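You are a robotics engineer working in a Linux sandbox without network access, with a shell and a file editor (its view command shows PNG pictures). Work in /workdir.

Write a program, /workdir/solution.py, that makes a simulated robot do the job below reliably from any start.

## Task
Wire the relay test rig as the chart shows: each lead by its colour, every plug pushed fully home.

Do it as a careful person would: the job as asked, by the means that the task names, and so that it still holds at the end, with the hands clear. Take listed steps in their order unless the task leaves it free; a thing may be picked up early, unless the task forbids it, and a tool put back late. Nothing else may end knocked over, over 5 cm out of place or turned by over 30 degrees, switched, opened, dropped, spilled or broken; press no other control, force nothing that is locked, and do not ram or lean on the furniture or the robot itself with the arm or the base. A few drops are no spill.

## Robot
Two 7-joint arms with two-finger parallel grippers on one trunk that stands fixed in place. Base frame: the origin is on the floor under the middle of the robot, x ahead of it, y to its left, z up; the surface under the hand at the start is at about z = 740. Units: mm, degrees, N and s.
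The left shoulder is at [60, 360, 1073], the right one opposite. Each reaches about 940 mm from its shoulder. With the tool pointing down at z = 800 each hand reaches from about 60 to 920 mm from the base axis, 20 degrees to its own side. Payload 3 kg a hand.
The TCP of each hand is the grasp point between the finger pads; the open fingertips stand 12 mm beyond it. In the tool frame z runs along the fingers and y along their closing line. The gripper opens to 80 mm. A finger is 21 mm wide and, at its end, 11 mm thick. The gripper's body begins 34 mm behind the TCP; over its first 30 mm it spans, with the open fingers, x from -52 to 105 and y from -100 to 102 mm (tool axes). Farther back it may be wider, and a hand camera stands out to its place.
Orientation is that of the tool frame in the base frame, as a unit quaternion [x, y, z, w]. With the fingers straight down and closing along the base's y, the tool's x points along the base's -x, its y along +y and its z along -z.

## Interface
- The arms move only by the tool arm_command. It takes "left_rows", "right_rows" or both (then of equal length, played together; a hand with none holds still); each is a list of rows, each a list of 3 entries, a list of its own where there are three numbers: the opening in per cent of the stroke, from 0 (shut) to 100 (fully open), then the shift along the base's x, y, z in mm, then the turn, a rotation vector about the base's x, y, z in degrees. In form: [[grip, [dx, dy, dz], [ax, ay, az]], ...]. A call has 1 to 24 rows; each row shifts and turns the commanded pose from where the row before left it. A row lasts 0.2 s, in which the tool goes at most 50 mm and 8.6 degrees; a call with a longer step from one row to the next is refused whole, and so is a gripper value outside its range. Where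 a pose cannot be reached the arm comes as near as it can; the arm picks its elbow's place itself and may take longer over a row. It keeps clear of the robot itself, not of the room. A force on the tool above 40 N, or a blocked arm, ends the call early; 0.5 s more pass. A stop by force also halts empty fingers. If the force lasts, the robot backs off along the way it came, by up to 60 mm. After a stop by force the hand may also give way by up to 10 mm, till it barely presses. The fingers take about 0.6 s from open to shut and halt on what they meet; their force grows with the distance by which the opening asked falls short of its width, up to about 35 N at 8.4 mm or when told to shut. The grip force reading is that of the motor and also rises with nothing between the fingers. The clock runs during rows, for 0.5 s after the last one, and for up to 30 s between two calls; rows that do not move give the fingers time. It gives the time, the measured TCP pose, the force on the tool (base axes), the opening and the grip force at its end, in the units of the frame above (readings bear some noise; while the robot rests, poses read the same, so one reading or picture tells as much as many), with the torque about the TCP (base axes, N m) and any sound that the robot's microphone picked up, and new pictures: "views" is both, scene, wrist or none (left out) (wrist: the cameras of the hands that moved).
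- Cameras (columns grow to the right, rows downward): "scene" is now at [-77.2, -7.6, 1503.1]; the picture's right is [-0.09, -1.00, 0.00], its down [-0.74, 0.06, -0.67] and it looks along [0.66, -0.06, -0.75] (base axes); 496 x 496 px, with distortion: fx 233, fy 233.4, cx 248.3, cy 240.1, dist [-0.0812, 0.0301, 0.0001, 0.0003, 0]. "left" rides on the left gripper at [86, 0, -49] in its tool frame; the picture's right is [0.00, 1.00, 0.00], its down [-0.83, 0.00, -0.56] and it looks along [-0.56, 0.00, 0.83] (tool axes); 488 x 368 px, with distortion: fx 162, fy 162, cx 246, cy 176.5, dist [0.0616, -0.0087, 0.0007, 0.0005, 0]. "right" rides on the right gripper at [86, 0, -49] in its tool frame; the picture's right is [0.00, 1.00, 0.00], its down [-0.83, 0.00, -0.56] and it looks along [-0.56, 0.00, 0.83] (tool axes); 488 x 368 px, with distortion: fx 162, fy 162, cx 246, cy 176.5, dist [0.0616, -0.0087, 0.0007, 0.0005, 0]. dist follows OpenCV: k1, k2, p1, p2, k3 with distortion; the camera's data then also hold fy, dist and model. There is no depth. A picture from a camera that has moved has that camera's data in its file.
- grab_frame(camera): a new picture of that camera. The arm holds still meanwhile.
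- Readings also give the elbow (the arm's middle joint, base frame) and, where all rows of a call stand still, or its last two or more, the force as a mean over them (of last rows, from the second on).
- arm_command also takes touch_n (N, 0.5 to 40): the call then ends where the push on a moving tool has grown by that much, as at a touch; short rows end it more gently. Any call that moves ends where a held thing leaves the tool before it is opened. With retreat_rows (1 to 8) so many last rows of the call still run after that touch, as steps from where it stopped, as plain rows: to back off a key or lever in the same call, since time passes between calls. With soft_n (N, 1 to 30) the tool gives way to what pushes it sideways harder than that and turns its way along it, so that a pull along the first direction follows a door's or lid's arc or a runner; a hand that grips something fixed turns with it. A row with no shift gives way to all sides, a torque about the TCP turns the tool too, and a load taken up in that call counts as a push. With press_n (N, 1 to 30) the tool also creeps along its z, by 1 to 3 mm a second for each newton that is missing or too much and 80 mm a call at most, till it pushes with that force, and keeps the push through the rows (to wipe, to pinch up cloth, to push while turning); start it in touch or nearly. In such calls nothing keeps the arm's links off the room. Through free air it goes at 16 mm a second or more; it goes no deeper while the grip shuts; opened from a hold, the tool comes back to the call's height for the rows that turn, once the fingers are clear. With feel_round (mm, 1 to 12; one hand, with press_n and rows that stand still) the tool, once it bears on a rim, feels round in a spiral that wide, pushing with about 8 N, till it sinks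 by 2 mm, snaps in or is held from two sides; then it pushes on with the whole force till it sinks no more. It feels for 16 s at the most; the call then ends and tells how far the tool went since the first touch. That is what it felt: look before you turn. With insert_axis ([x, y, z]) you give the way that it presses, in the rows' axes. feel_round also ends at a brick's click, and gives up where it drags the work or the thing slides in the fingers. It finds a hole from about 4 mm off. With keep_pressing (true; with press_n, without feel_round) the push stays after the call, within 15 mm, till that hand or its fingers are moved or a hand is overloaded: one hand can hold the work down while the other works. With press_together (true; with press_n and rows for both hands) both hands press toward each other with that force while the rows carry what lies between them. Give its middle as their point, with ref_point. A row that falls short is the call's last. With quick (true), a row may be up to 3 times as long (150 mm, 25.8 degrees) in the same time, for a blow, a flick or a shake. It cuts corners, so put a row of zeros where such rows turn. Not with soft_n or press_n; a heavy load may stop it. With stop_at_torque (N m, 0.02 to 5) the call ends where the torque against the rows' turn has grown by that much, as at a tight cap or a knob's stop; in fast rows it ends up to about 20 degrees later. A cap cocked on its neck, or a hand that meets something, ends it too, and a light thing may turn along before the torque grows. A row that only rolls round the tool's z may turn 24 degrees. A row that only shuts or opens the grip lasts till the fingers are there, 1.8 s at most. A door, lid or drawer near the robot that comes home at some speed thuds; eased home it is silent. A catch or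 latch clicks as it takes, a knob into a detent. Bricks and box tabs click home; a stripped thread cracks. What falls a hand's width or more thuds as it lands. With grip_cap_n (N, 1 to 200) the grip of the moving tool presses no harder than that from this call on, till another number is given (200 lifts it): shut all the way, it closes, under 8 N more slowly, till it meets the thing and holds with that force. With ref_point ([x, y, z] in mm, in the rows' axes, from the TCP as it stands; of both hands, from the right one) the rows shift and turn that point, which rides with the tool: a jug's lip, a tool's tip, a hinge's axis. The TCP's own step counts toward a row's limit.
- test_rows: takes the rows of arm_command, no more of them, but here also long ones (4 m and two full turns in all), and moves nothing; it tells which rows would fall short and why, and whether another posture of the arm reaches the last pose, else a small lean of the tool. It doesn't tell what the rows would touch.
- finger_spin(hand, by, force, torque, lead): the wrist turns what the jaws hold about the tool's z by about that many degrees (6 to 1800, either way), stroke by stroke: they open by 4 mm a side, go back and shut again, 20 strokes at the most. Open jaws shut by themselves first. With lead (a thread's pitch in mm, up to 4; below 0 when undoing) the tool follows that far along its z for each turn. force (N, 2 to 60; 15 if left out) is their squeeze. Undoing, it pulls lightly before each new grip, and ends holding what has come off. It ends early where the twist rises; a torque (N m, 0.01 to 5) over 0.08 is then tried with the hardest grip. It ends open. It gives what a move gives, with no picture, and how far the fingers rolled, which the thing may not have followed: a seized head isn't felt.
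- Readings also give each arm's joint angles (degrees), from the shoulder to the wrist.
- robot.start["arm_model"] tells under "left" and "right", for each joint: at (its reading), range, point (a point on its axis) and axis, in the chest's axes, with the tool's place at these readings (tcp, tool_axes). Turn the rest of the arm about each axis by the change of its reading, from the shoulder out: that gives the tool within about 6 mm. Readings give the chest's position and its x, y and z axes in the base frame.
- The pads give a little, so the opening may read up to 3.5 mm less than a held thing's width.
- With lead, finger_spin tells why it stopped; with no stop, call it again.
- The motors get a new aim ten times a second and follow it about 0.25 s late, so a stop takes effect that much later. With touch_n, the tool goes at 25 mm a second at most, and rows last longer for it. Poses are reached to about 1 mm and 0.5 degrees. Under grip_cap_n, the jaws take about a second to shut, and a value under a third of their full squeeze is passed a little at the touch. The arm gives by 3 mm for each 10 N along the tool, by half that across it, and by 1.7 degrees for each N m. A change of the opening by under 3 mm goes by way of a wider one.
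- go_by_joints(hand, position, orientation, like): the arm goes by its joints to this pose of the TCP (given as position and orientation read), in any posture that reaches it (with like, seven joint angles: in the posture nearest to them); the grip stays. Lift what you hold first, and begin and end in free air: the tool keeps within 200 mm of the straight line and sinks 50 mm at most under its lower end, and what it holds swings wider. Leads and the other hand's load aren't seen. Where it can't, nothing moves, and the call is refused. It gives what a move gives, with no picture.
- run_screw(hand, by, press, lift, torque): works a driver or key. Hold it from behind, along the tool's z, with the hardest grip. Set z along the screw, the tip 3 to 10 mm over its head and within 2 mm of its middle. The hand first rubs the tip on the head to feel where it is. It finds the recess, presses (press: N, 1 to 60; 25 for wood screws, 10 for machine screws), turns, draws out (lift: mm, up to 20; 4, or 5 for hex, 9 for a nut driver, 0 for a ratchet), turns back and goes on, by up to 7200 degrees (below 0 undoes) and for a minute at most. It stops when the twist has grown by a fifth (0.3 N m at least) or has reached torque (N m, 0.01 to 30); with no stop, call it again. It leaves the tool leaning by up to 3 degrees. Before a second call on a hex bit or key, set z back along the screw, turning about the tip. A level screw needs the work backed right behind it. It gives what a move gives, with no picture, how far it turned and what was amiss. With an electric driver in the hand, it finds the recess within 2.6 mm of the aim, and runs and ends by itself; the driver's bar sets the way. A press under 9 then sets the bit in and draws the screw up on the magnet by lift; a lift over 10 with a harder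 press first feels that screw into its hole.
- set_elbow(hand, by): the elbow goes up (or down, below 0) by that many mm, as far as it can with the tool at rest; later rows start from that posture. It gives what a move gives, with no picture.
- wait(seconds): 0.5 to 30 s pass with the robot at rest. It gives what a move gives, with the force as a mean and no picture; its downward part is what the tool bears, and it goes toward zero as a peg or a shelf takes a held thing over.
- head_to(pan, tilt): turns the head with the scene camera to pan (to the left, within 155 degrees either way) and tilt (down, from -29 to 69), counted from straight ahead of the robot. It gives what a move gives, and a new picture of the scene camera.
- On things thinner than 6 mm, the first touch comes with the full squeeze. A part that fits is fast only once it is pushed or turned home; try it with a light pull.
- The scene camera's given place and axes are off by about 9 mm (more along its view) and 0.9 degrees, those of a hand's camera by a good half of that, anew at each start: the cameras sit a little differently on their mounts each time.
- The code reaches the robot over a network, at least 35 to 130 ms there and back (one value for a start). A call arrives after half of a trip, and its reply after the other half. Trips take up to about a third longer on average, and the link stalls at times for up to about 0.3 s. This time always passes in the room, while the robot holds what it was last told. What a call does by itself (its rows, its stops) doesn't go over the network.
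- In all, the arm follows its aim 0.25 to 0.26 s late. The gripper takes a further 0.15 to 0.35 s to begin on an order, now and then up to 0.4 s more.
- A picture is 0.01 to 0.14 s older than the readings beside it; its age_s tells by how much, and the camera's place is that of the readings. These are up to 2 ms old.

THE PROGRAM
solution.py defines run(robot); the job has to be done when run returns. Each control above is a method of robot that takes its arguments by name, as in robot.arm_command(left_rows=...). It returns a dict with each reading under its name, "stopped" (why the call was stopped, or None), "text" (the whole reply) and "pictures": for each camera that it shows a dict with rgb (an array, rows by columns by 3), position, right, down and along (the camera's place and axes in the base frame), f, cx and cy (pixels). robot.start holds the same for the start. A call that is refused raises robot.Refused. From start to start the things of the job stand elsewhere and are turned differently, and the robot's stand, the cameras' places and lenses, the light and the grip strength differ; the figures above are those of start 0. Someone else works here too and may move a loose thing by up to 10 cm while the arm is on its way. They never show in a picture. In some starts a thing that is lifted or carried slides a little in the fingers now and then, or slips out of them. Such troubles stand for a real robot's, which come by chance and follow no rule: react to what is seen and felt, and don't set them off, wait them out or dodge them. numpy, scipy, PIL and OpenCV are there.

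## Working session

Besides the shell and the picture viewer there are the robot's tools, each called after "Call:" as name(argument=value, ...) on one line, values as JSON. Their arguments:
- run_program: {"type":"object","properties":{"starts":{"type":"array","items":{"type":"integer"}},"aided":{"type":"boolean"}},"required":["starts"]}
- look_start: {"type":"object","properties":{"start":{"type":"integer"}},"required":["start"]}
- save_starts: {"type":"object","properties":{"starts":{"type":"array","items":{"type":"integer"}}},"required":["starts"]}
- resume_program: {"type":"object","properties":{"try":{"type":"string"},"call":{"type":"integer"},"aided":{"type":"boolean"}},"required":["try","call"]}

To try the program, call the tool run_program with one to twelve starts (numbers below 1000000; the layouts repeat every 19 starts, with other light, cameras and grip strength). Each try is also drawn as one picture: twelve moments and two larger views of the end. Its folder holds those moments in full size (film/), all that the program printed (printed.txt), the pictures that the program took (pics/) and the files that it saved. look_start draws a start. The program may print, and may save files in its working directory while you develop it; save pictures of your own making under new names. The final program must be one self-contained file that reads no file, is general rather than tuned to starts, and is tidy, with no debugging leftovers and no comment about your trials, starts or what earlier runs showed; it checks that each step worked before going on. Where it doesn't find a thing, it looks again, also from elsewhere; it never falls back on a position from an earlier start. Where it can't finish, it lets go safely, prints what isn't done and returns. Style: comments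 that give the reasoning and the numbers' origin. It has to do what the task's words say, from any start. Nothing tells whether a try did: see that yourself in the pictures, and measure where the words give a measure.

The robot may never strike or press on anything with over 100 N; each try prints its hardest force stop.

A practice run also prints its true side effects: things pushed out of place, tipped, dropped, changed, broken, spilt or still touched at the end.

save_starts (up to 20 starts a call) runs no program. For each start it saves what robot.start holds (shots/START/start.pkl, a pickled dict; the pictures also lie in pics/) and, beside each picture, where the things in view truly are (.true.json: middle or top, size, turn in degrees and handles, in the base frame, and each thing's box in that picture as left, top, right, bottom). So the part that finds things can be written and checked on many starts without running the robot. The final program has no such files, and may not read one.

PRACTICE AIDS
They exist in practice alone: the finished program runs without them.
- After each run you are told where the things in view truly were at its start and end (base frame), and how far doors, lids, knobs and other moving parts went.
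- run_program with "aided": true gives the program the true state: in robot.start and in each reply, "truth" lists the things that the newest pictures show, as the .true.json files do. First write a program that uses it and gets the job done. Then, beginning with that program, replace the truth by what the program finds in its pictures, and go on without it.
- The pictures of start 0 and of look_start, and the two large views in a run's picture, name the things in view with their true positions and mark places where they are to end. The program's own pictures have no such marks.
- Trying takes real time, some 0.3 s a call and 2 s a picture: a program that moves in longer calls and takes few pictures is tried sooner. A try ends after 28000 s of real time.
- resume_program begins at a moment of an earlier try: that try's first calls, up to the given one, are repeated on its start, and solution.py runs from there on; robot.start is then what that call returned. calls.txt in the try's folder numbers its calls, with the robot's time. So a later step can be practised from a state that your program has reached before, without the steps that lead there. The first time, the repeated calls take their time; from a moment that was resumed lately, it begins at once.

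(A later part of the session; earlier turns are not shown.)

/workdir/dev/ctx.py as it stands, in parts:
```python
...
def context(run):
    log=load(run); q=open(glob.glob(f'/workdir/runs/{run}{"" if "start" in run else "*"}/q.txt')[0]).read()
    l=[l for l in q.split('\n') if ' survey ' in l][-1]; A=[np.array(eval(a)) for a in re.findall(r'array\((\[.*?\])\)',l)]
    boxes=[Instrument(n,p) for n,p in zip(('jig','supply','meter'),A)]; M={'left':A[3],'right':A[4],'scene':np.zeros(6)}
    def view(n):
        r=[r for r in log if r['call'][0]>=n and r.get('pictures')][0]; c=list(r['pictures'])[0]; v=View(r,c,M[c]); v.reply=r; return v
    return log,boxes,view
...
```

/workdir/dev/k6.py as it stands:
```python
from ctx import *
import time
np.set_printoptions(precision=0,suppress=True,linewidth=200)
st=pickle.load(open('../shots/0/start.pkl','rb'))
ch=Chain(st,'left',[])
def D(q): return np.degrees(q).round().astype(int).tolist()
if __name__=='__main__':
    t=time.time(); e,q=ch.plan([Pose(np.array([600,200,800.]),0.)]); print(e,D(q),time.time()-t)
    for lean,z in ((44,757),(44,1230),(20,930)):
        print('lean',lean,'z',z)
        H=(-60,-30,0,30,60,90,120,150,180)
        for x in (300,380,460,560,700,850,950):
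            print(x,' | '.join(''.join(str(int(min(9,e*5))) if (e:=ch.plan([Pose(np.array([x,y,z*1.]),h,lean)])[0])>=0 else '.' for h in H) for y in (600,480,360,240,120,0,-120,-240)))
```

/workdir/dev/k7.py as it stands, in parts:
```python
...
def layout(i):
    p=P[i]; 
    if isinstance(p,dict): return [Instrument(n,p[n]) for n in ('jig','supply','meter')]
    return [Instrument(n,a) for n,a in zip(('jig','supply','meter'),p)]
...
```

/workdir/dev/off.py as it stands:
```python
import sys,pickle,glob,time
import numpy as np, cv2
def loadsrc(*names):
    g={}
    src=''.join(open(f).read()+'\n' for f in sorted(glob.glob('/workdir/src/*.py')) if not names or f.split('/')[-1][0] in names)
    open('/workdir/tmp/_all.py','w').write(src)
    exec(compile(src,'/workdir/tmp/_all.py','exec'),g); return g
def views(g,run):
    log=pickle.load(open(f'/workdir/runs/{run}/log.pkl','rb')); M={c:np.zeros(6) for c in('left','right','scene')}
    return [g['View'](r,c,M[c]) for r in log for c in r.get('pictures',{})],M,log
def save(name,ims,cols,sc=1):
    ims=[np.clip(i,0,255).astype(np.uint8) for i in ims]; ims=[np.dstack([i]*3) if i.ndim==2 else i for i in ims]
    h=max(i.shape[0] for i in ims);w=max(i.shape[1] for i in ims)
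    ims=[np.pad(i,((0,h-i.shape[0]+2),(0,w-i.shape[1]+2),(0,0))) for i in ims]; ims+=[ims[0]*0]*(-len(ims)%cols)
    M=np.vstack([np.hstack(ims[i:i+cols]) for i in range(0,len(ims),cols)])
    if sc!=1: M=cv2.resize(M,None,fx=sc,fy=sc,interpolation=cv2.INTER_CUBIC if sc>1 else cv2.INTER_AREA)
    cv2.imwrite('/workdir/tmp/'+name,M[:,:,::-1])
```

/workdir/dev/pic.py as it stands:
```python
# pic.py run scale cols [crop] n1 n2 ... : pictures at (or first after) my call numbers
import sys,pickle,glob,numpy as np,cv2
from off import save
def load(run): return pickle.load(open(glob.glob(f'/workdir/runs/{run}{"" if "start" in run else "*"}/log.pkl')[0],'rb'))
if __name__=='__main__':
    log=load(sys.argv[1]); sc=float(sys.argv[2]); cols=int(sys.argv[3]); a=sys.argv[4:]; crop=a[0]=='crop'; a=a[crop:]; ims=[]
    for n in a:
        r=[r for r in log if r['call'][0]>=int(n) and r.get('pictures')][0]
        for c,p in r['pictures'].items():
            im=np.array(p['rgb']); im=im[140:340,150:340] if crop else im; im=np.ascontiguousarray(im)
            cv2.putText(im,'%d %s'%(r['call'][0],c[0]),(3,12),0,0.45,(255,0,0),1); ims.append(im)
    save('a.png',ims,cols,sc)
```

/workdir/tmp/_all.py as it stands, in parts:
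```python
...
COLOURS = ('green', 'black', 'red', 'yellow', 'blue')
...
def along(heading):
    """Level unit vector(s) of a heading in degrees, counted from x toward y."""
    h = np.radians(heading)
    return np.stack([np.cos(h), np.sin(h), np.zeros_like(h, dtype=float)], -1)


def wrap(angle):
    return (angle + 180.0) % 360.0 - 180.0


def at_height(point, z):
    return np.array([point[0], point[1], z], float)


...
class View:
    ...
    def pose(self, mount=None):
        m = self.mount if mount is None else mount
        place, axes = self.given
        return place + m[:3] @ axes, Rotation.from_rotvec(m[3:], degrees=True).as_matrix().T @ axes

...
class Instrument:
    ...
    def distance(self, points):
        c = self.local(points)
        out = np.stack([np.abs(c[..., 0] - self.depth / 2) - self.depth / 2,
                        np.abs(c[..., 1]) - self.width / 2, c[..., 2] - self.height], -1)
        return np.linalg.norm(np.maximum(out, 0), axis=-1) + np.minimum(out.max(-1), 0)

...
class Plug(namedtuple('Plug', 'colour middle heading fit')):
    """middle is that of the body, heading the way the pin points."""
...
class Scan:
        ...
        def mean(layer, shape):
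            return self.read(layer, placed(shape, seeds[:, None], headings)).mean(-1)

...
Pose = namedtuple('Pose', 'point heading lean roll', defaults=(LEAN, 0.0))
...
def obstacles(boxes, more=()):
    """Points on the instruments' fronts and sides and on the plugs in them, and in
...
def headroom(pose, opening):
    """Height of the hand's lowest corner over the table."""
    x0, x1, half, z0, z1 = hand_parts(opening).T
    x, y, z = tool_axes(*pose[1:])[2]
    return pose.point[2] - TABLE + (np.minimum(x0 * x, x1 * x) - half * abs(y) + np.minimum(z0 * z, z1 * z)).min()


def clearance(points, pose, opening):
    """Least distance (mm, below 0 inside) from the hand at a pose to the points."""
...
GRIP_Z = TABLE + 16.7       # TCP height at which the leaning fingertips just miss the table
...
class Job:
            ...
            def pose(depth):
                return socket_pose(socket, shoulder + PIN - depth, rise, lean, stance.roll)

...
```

```bash
cd /workdir && cut -c1-260 runs/024_start14/q.txt
```

```text
[3] at [ 450.4  449.8 1229.9] [-97.2  73.6 141.  139.7 -84.4 120.  -80.8] [  76.6  648.5 1226.9]
[4] 40 1.1 [ 450.3  449.6 1230.2] [-109.    64.7  142.6  140.1  -77.9  107.9  -82.4] [  23.1  619.3 1266.4] [  23.3  620.  1267.2] 10.0 None time: 8.5
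[5] -15 0.9 [ 450.4  449.7 1230.1] [-106.2   66.6  142.   140.   -79.3  110.6  -81.9] [  31.4  628.3 1256.9] [  34.9  627.9 1258.1] 10.0 None time: 9.4
[6] -60 1.2 [ 451.1  449.4 1230. ] [-91.3  77.8 140.9 139.5 -87.6 126.5 -80.2] [ 103.5  656.8 1202.1] [ 105.1  656.5 1202.3] 10.0 None time: 10.6
[7]     ! set_elbow  ['left hand out of reach, approached as far as the arm can: row 1']
[7] 200 2.0 [ 450.7  449.2 1230.2] [-149.1   46.3  160.3  142.5  -58.9   76.9  -92.5] [ -74.3  476.5 1346.1] [ -75.9  473.6 1347.4] 10.0 None time: 12.6
[8] -100 1.8 [ 451.2  449.5 1230.1] [-103.4   68.7  141.5  139.8  -80.9  113.5  -81.5] [  48.3  636.7 1247.6] [  47.   635.5 1247.8] 10.0 None time: 14.4
[9]     ! set_elbow  ['left hand out of reach, approached as far as the arm can: row 1']
[9] -300 1.6 [ 451.5  449.2 1230. ] [ -64.    98.8  146.6  140.9 -109.5  156.5  -85.6] [ 243.   630.3 1092.1] [ 242.2  630.3 1092.6] 10.0 None time: 16.0
[10] 100 1.4 [ 450.6  449.8 1230. ] [-88.3  80.1 141.  139.5 -89.5 130.  -80.1] [ 123.7  660.  1190.3] [ 120.6  658.7 1190.4] 10.0 None time: 17.4
[11] after [ 450.6  449.5 1230.1] [-88.3  80.3 141.1 139.5 -89.5 130.  -80.1]
[14] at [ 380.3  330.1 1229.3] [-72.3  63.4 140.2 130.1 -61.5 142.5 -37.2] [ 187.8  587.8 1271. ]
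[15] 40 1.1 [ 379.9  330.2 1229.4] [-84.8  55.3 143.3 131.6 -58.4 132.2 -44. ] [ 127.7  577.  1306.1] [ 129.1  576.9 1307.2] 10.0 None time: 23.2
[16] -15 1.0 [ 380.   330.2 1229.3] [-78.7  59.1 141.6 130.9 -60.  137.1 -40.8] [ 159.2  582.7 1286.3] [ 156.7  583.4 1290.7] 10.0 None time: 24.2
[17] -60 1.3 [ 380.7  330.1 1229.3] [-60.2  72.4 139.5 128.2 -63.4 153.9 -29.2] [ 247.8  579.6 1228.4] [ 246.6  578.4 1228.2] 10.0 None time: 25.5
[18]     ! set_elbow  ['left hand out of reach, approached as far as the arm can: row 1']
[18] 200 2.1 [ 380.   330.  1229.3] [-123.7   40.9  163.4  135.   -47.7  109.2  -60.1] [  -0.9  494.5 1361.6] [  -2.2  495.6 1363.5] 10.0 None time: 27.6
[19] -100 1.9 [ 380.5  329.9 1229.5] [-72.1  63.5 140.2 130.  -61.5 142.7 -37.1] [ 187.6  587.7 1273.3] [ 188.3  586.1 1270.6] 10.0 None time: 29.5
[20]     ! set_elbow  ['left hand out of reach, approached as far as the arm can: row 1']
[20] -300 1.7 [ 380.2  329.9 1229.5] [-35.7  89.8 143.7 121.  -53.2 177.2   1.5] [ 342.4  507.8 1138.9] [ 344.8  504.7 1140.5] 10.0 None time: 31.2
[21] 100 1.5 [ 380.   330.  1229.2] [-62.2  70.6 139.3 128.5 -63.1 151.9 -30.7] [ 236.   579.2 1237.4] [ 236.8  580.3 1236.9] 10.0 None time: 32.7
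[22] after [ 380.   329.9 1229.2] [-62.2  70.7 139.4 128.6 -63.1 151.8 -30.7]
[25] at [880.8 495.5 831.5] [ -32.2   65.5   28.    70.6  -85.9   14.9 -115.5] [ 346.3  495.6 1136. ]
[26]     ! set_elbow  ['left hand out of reach, approached as far as the arm can: row 1']
[26] 40 1.3 [880.6 495.  831.9] [ -20.2   61.4    8.8   72.6  -65.     5.2 -121.2] [ 359.8  457.  1156. ] [ 361.3  457.6 1152.7] 10.0 None time: 41.3
[27] -15 1.2 [880.4 495.7 831.4] [ -30.1   64.4   24.4   70.8  -82.8   13.1 -115.7] [ 353.6  489.1 1143.2] [ 351.6  489.9 1141.8] 10.0 None time: 42.5
[28] -60 1.6 [880.4 496.6 831.6] [ -48.9   80.6   60.4   72.2 -111.9   33.3 -119.8] [ 321.3  555.  1083.5] [ 323.2  552.9 1084.4] 10.0 None time: 44.1
[29]     ! set_elbow  ['left hand out of reach, approached as far as the arm can: row 1']
[29] 200 2.3 [880.2 495.9 832.3] [ -11.7   60.2   -2.7   75.9  -44.5   -0.2 -132.4] [ 368.2  427.4 1159. ] [ 367.7  427.9 1158.6] 10.0 None time: 46.4
[30] after [880.1 496.1 831.8] [ -11.6   60.2   -2.7   75.9  -44.6   -0.1 -132.3]
[33] at [461.1 231.1 850.4] [ -98.7  -11.8  120.3  150.3 -155.1   18.5   -0.7] [ 146.7  267.8 1371.6]
[34]     ! set_elbow  ['left hand out of reach, approached as far as the arm can: row 1']
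[34] 40 1.4 [461.1 231.3 850.6] [-120.    -7.   139.4  151.5 -150.3   21.1  -10.5] [ 156.8  297.7 1379.8] [ 156.7  299.8 1379. ] 10.0 None time: 56.0
[35] -15 1.6 [461.  230.9 850.6] [ -91.6  -15.3  114.9  149.6 -159.    16.9    6.7] [ 138.4  245.9 1369. ] [ 138.   245.4 1368.7] 10.0 None time: 57.6
[36]     ! set_elbow  ['left hand out of reach, approached as far as the arm can: row 1']
[36] -60 0.9 [461.2 231.4 850.4] [ -86.9  -19.   112.   148.9 -163.4   15.6   14.9] [ 128.2  224.8 1361.6] [ 129.2  224.1 1361.7] 10.0 None time: 58.5
[37]     ! set_elbow  ['left hand out of reach, approached as far as the arm can: row 1']
[37] 200 1.3 [461.1 231.4 850.9] [-105.2   -9.5  125.9  150.9 -152.7   19.5   -5.5] [ 151.   282.7 1378.3] [ 150.6  281.3 1376.7] 10.0 None time: 59.8
[38] after [461.3 231.4 850.9] [-105.2   -9.5  125.8  150.8 -152.8   19.5   -5.3]
[41] at [479.5 198.9 790.9] [-29.9  62.4  67.3 123.1 -80.9 101.1  -5.7] [ 356.2  442.7 1187.9]
[42] 40 1.1 [479.4 198.8 791.1] [-25.7  54.7  61.9 123.4 -75.7  93.9  -7. ] [ 345.7  415.6 1221.8] [ 344.1  416.2 1223.9] 10.0 None time: 69.4
[43] -15 0.9 [479.6 199.  791. ] [-26.9  56.8  63.4 123.3 -77.1  95.9  -6.6] [ 348.4  418.6 1213.2] [ 347.1  423.2 1215.1] 10.0 None time: 70.3
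[44] -60 1.1 [479.5 199.1 790.9] [-32.6  68.9  71.1 122.9 -85.  107.1  -5.1] [ 357.5  458.6 1159.7] [ 358.4  458.5 1161.8] 10.0 None time: 71.4
[45]     ! set_elbow  ['left hand out of reach, approached as far as the arm can: row 1']
[45] 200 2.0 [479.6 198.9 790.7] [ 14.4  30.3  18.5 126.1 -50.7  66.1 -18.7] [ 272.3  277.8 1306. ] [ 273.3  278.3 1306.4] 10.0 None time: 73.4
[46] after [479.7 198.9 790.7] [ 14.3  30.3  18.6 126.1 -50.8  66.1 -18.6]
```

```bash
cd /workdir/dev && sed -n 14,26p ../runs/022_start2/q.txt | cut -c1-250; python3 - <<'E'
from ctx import *
ims=[]
for run,ns in (('022_start2',(96,99)),('022_start13',(37,22))):
    log,boxes,view=context(run)
    for n in ns: ims.append(view(n).rgb)
save('a.png',ims,2,1.4)
log=load('022_start2')
for r in log:
    if 95<r['call'][0]<260 and r.get('pictures'): print(r['call'][0],[(np.array(t['centre']).astype(int).tolist()) for t in r['truth'] if t['name'].startswith('green ban')],end='; ')
E
```

```text
[57]     ?  row 12, 13 (row 12: joint 2 at its end (1 is at the shoulder); short by 12.0 mm and 0.0 degrees; no clear posture reaches
[58]     ?  row 12, 13 (row 12: joint 2 at its end (1 is at the shoulder); short by 12.0 mm and 1.0 degrees; no clear posture reaches
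[59]     ?  row 12, 13 (row 12: joint 2 at its end (1 is at the shoulder); short by 12.0 mm and 1.0 degrees; no clear posture reaches
[60]   lane 560.0 [ 470.1 -534.   740. ] [ 925.1 -534.   781.7] -30.0
[62]   down [ 0.3  0.2 -0.1] [-0.2  0.6 -0.4]
[63]   shut 12.9 30.1 [ 0.   0.2 -0.3] [ 0.3  0.3 -0.2]
[67]   carried True [ -35.1   93.1   56.7   42.5  -95.9   26.2 -139.7]
[87]   hidden {'gre<red': 15.8, 'gre<yel': 1.0, 'bla<yel': 142.0, 'yel<red': 6.0}
[87]   ranked [('red', 148, 'l', 0, 's', 2.0, 12.0), ('red', -298, 'r', -70, 'f', 2.0, 12.0), ('red', -298, 'r', -110, 'f', 2.3, 12.3), ('red', -298, 'l', -70, 'f', 3.0, 13.0), ('red', 148, 'l', 110, 'f', 3.2, 13.2), ('red', 148, 'l', 70, 'f', 3.3, 1
[87] 67 GRIP stow red [511.2 148.  746. ] 99 left 0 jig 1
[96]   sighted [(array([511.5, 147.8, 746. ]), 99, 1.23)] 1.61
[99]   sighted [(array([511.8, 147.2, 746. ]), 100, 1.24)] 1.91
[100]     ? row 12, 13 (row 12: joint 2 at its end (1 is at the shoulder); short by 43.0 mm and 1.0 degrees; no clear posture reaches 
96 [[542, 296, 746], [474, -173, 746]]; 99 [[542, 296, 746], [474, -173, 746]]; 117 [[902, 491, 746], [664, 639, 746]]; 120 [[902, 491, 746], [664, 639, 746]]; 123 [[902, 491, 746], [664, 639, 746]]; 130 [[902, 491, 746], [664, 639, 746]]; 133 [[902, 491, 746], [664, 639, 746]]; 142 [[902, 491, 746], [664, 639, 746]]; 145 [[902, 491, 746], [664, 639, 746]]; 163 [[902, 491, 746], [664, 639, 746]]; 170 [[902, 491, 746], [664, 639, 746]]; 173 [[902, 491, 746], [664, 639, 746]]; 176 [[902, 491, 746], [664, 639, 746]]; 179 [[902, 491, 746], [664, 639, 746]]; 188 [[902, 491, 746], [664, 639, 746]]; 191 [[902, 491, 746], [664, 639, 746]]; 202 [[902, 491, 746], [664, 639, 746]]; 205 [[902, 491, 746], [664, 639, 746]]; 208 [[902, 491, 746], [664, 639, 746]]; 211 [[902,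 491, 746], [664, 639, 746]]; 218 [[902, 491, 746], [664, 639, 746]]; 221 [[902, 491, 746], [664, 639, 746]]; 238 [[906, 478, 748], [664, 639, 746]]; 245 [[906, 478, 748], [664, 639, 746]]; 248 [[906, 478, 748], [664, 639, 746]]; 251 [[906, 478, 748], [664, 639, 746]]; 254 [[906, 478, 748], [664, 639, 746]]; 
```

View /workdir/tmp/a.png

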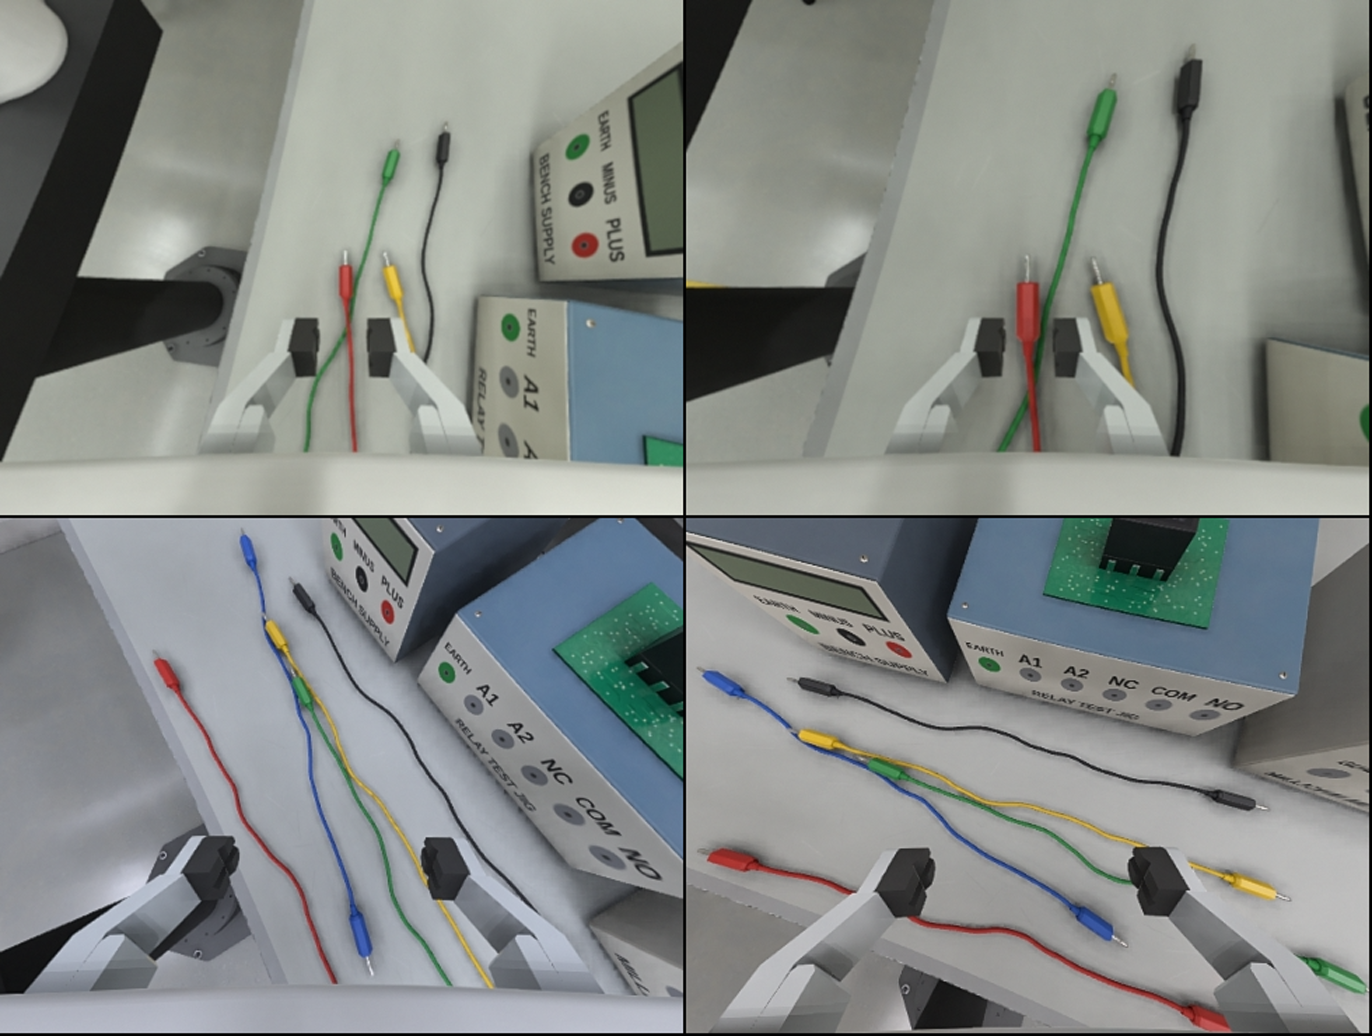

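```bash
cd /workdir/dev && ls ../shots | tr '\n' ' '; ls ../shots/3 ../shots/3/pics; cat > k11.py <<'E'
from k7 import *
import json
def plugs(i):
    T=json.load(open(glob.glob(f'../shots/{i}/pics/*scene*.true.json')[0])); T=T if isinstance(T,list) else T.get('things',T)
    out=[]
    for c in COLOURS:
        ps=[t for t in T if t['name']==c+' banana plug']
        for t in ps:
            ce=np.array(t.get('centre',t.get('middle')),float); out.append((c,ce,t))
    return out
if __name__=='__main__':
    print(plugs(13)[2])
E
python3 k11.py
```

```text
0 1 10 11 12 13 14 15 16 17 18 2 3 4 5 6 7 8 9 ../shots/3:
pics
start.pkl

../shots/3/pics:
000_left.json
000_left.png
000_left.true.json
000_right.json
000_right.png
000_right.true.json
000_scene.json
000_scene.png
000_scene.true.json
('black', array([668., 265., 746.]), {'name': 'black banana plug', 'centre': [668.0, 265.0, 746.0], 'size': [12.0, 14.0, 52.0], 'yaw': -17.0, 'tilt': 90, 'foot_top_z': [740.0, 752.0], 'box': [186, 249, 198, 252]})
```

```bash
cd /workdir/dev && cat > k12.py <<'E'
from k11 import *
def true_plugs(i):
    R=plugs(i); out=[]
    for c,ce,t in R:
        other=[x[1] for x in R if x[0]==c and x[1] is not ce][0]
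        # yaw is that of the 12 x 14 x 52 box lying down; take the axis that is nearest to the lead's direction
        d=np.degrees(np.arctan2(*(ce-other)[1::-1])); h=min((t['yaw']+k*90 for k in (-3,-1,1,3)),key=lambda a:abs(wrap(a-d)))
        out.append(Plug(c,ce-9*along(wrap(h)),wrap(h),t['yaw']))
    return out
if __name__=='__main__':
  for i in range(19):
    B=layout(i); W=obstacles(B); row=[]
    for p in true_plugs(i):
        if p.colour!='black': continue
        d=min(b.distance(p.middle) for b in B); r=[]
        for lean,turn,op in ((44,70,54),(52,70,54),(52,76,60),(50,82,70)):
            r.append(max(min(clearance(W,Pose(at_height(p.middle-2*along(p.heading),GRIP_Z),p.heading-t,lean),op),9+headroom(Pose(at_height(p.middle,GRIP_Z+20),0,lean),op)) for t in (turn,-turn,180-turn,turn-180) if abs(wrap(p.heading-t))<70))
        row.append('h%4.0f d%4.0f room %s'%(p.heading,d,np.array(r)))
    print(i,' | '.join(row))
E
python3 k12.py
```

```text
0 h  70 d  61 room [23. 30. 30. 30.] | h -77 d  48 room [11. 23. 21. 17.]
1 h  68 d  51 room [12. 24. 25. 22.] | h -78 d  73 room [29. 30. 30. 30.]
2 h  73 d 101 room [29. 30. 30. 30.] | h -64 d  68 room [27. 30. 30. 30.]
3 h  91 d  48 room [ 6. 17. 18. 17.] | h-101 d  98 room [29. 30. 30. 30.]
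4 h  65 d  32 room [-2.  6.  5.  1.] | h -81 d  47 room [ 7. 19. 20. 18.]
5 h 100 d  72 room [29. 30. 30. 30.] | h-101 d  57 room [15. 27. 28. 26.]
6 h  71 d  74 room [29. 30. 30. 30.] | h -75 d  87 room [29. 30. 30. 30.]
7 h 104 d 106 room [29. 30. 30. 30.] | h -78 d  92 room [29. 30. 30. 30.]
8 h  69 d  64 room [28. 28. 24. 18.] | h -77 d  39 room [ 7. 11. 10.  7.]
9 h  71 d  58 room [20. 30. 30. 26.] | h -65 d  75 room [29. 30. 30. 30.]
10 h  60 d  40 room [ 1. 12. 11.  7.] | h-106 d  47 room [ 7. 18. 20. 17.]
11 h  72 d  77 room [29. 30. 30. 30.] | h -74 d  60 room [21. 30. 30. 28.]
12 h  84 d  59 room [18. 25. 30. 30.] | h -69 d  51 room [13. 25. 23. 19.]
13 h  73 d  44 room [ 6. 18. 16. 12.] | h -73 d  35 room [-2.  9.  8.  4.]
14 h  71 d  29 room [-6.  3.  2. -1.] | h -75 d  60 room [21. 24. 24. 27.]
15 h  73 d  59 room [21. 30. 30. 29.] | h -75 d  50 room [12. 23. 22. 18.]
16 h  67 d  48 room [15. 17. 19. 16.] | h -79 d  74 room [29. 30. 30. 30.]
17 h 127 d 136 room [29. 30. 30. 30.] | h -85 d  32 room [-5.  2.  4.  2.]
18 h  64 d  97 room [29. 30. 30. 30.] | h -65 d  76 room [26. 30. 21.  9.]
```

```bash
cd /workdir/dev && python3 - <<'E'
import glob,pickle,numpy as np
np.set_printoptions(precision=0,suppress=True,linewidth=200)
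n=0
for d in sorted(glob.glob('/workdir/runs/0*')):
    try: log=pickle.load(open(d+'/log.pkl','rb'))
    except Exception: continue
    last={}; shut=False; has=False
    for r in log:
        if min(r['left_grip_width'],r['right_grip_width'])<19 or (r.get('left_finger_force',0)>15 or r.get('right_finger_force',0)>15): shut=True
        for t in r.get('truth',[]) if r.get('pictures') else []:
            has=True
            if 'plug' in t['name']: continue
            c=np.array(t['centre']); k=t['name']
            if k in last and np.linalg.norm(c-last[k])>8 and ('lead' not in k or not shut): print(d[-12:],r.get('call',[0])[0],k,last[k],c)
            last[k]=c
    n+=has
print(n)
E
```

```text
Traceback (most recent call last):
  File "<stdin>", line 9, in <module>
KeyError: 'left_grip_width'
```

```bash
cd /workdir/dev && python3 - <<'E'
import glob,pickle,numpy as np
np.set_printoptions(precision=0,suppress=True,linewidth=200)
n=0
for d in sorted(glob.glob('/workdir/runs/0*')):
    try: log=pickle.load(open(d+'/log.pkl','rb'))
    except Exception: continue
    last={}; shut=False; has=False; out=[]
    for r in log:
        if (r.get('left_finger_force',0)>15 or r.get('right_finger_force',0)>15): shut=True
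        for t in r.get('truth',[]) if r.get('pictures') else []:
            has=True
            if 'plug' in t['name']: continue
            c=np.array(t['centre']); k=t['name']
            if k in last and np.linalg.norm(c-last[k])>8 and ('lead' not in k or not shut): out.append((r.get('call',[0])[0],k,last[k],c))
            last[k]=c
    n+=has
    if out: print(d[-12:],out[:3])
print(n); print(sorted(last))
E
```

```text
/022_start10 [(424, 'wiring chart', array([924., -30., 943.]), array([922., -79., 942.]))]
50
[]
```

```bash
cd /workdir/dev && python3 - <<'E'
from k11 import *
for i in range(19):
    T=json.load(open(glob.glob(f'../shots/{i}/pics/*scene*.true.json')[0])); T=T if isinstance(T,list) else T.get('things',T)
    B=layout(i); m=np.r_[np.mean([b.pose[:2] for b in B],0),0]
    t=[t for t in T if 'chart' in t['name']]
    if t: t=t[0]; print(i,m[:2],np.array(t['centre'])-m,t['size'],t['yaw'],t.get('foot_top_z'))
print([t['name'] for t in T])
for run in ('022_start2','022_start10','022_start13','022_start16','022_start18','022_start7','022_start14','022_start0'):
    log,B,view=context(run); m=np.r_[np.mean([b.pose[:2] for b in B],0),0]
    t=[t for r in log for t in r.get('truth',[]) if 'chart' in t['name']][0]; print(run,m[:2],np.array(t['centre'])-m,t['size'],t['yaw'],t.get('foot_top_z'))
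print(sorted({t['name'] for r in log for t in r.get('truth',[])}))
E
```

```text
['red test lead', 'red banana plug', 'red banana plug', 'blue test lead', 'blue banana plug', 'blue banana plug', 'green test lead', 'green banana plug', 'green banana plug', 'yellow test lead', 'yellow banana plug', 'yellow banana plug', 'black test lead', 'black banana plug', 'black banana plug', 'bench supply']Traceback (most recent call last):
  File "<stdin>", line 10, in <module>
IndexError: list index out of range
```

```bash
cd /workdir/dev && python3 - <<'E'
from k11 import *
for d in sorted(glob.glob('../runs/02[02]_*')):
    run=d.split('/')[-1]
    try: log,B,view=context(run)
    except Exception: continue
    m=np.r_[np.mean([b.pose[:2] for b in B],0),0]
    t=[t for r in log for t in r.get('truth',[]) if 'chart' in t['name']]
    if t: t=t[0]; print(run,m[:2],np.array(t['centre'])-m,t['size'],t['yaw'],t.get('foot_top_z'))
log,B,view=context('022_start10')
for r in log:
    if 405<r['call'][0]<426: print(r['call'][:2],np.array(r['right_position']),np.array(r['right_joint angles']),np.array(r['call'][2].get('position',0)))
print(sorted({t['name'] for r in log for t in r.get('truth',[])}))
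E
```

```text
022_start10 [592.  81.] [327. -74. 941.] [420.0, 163.0, 401.0] -90.0 [740.0, 1141.0]
(407, 'arm_command') [ 407. -218.  929.] [-84.  56. 107. 160. -83.  70. -67.] 0
(408, 'arm_command') [ 407. -218.  929.] [-84.  56. 107. 160. -83.  70. -67.] 0
(410, 'arm_command') [406.  33. 932.] [-24.  45.  85. 128. -72.  73. -50.] 0
(411, 'arm_command') [406.  33. 932.] [-24.  45.  85. 128. -72.  73. -50.] 0
(413, 'arm_command') [406. 281. 929.] [ 28.  63.  64.  74. -73.  87. -56.] 0
(414, 'arm_command') [406. 281. 929.] [ 28.  63.  64.  74. -73.  87. -56.] 0
(417, 'arm_command') [407. 282. 970.] [ 28.  60.  65.  72. -70.  90. -58.] 0
(418, 'go_by_joints') [846. -79. 932.] [  -5.   58.   40.   70.  -65.   43. -105.] [ 923. -476.  970.]
(419, 'go_by_joints') [850. -91. 935.] [  -5.   57.   38.   70.  -66.   42. -104.] [ 923. -476.  970.]
(422, 'arm_command') [ 851. -103.  936.] [  -6.   56.   37.   73.  -66.   40. -104.] 0
(423, 'arm_command') [ 850. -101.  936.] [  -6.   56.   37.   73.  -67.   40. -104.] 0
(424, 'arm_command') [ 850. -101.  936.] [  -6.   56.   37.   73.  -67.   40. -104.] 0
['bench supply', 'black banana plug', 'black test lead', 'blue banana plug', 'blue test lead', 'burnt probe block', 'green banana plug', 'green test lead', 'milliohm meter', 'red banana plug', 'red test lead', 'relay test jig', 'wiring chart', 'yellow banana plug', 'yellow test lead']
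```

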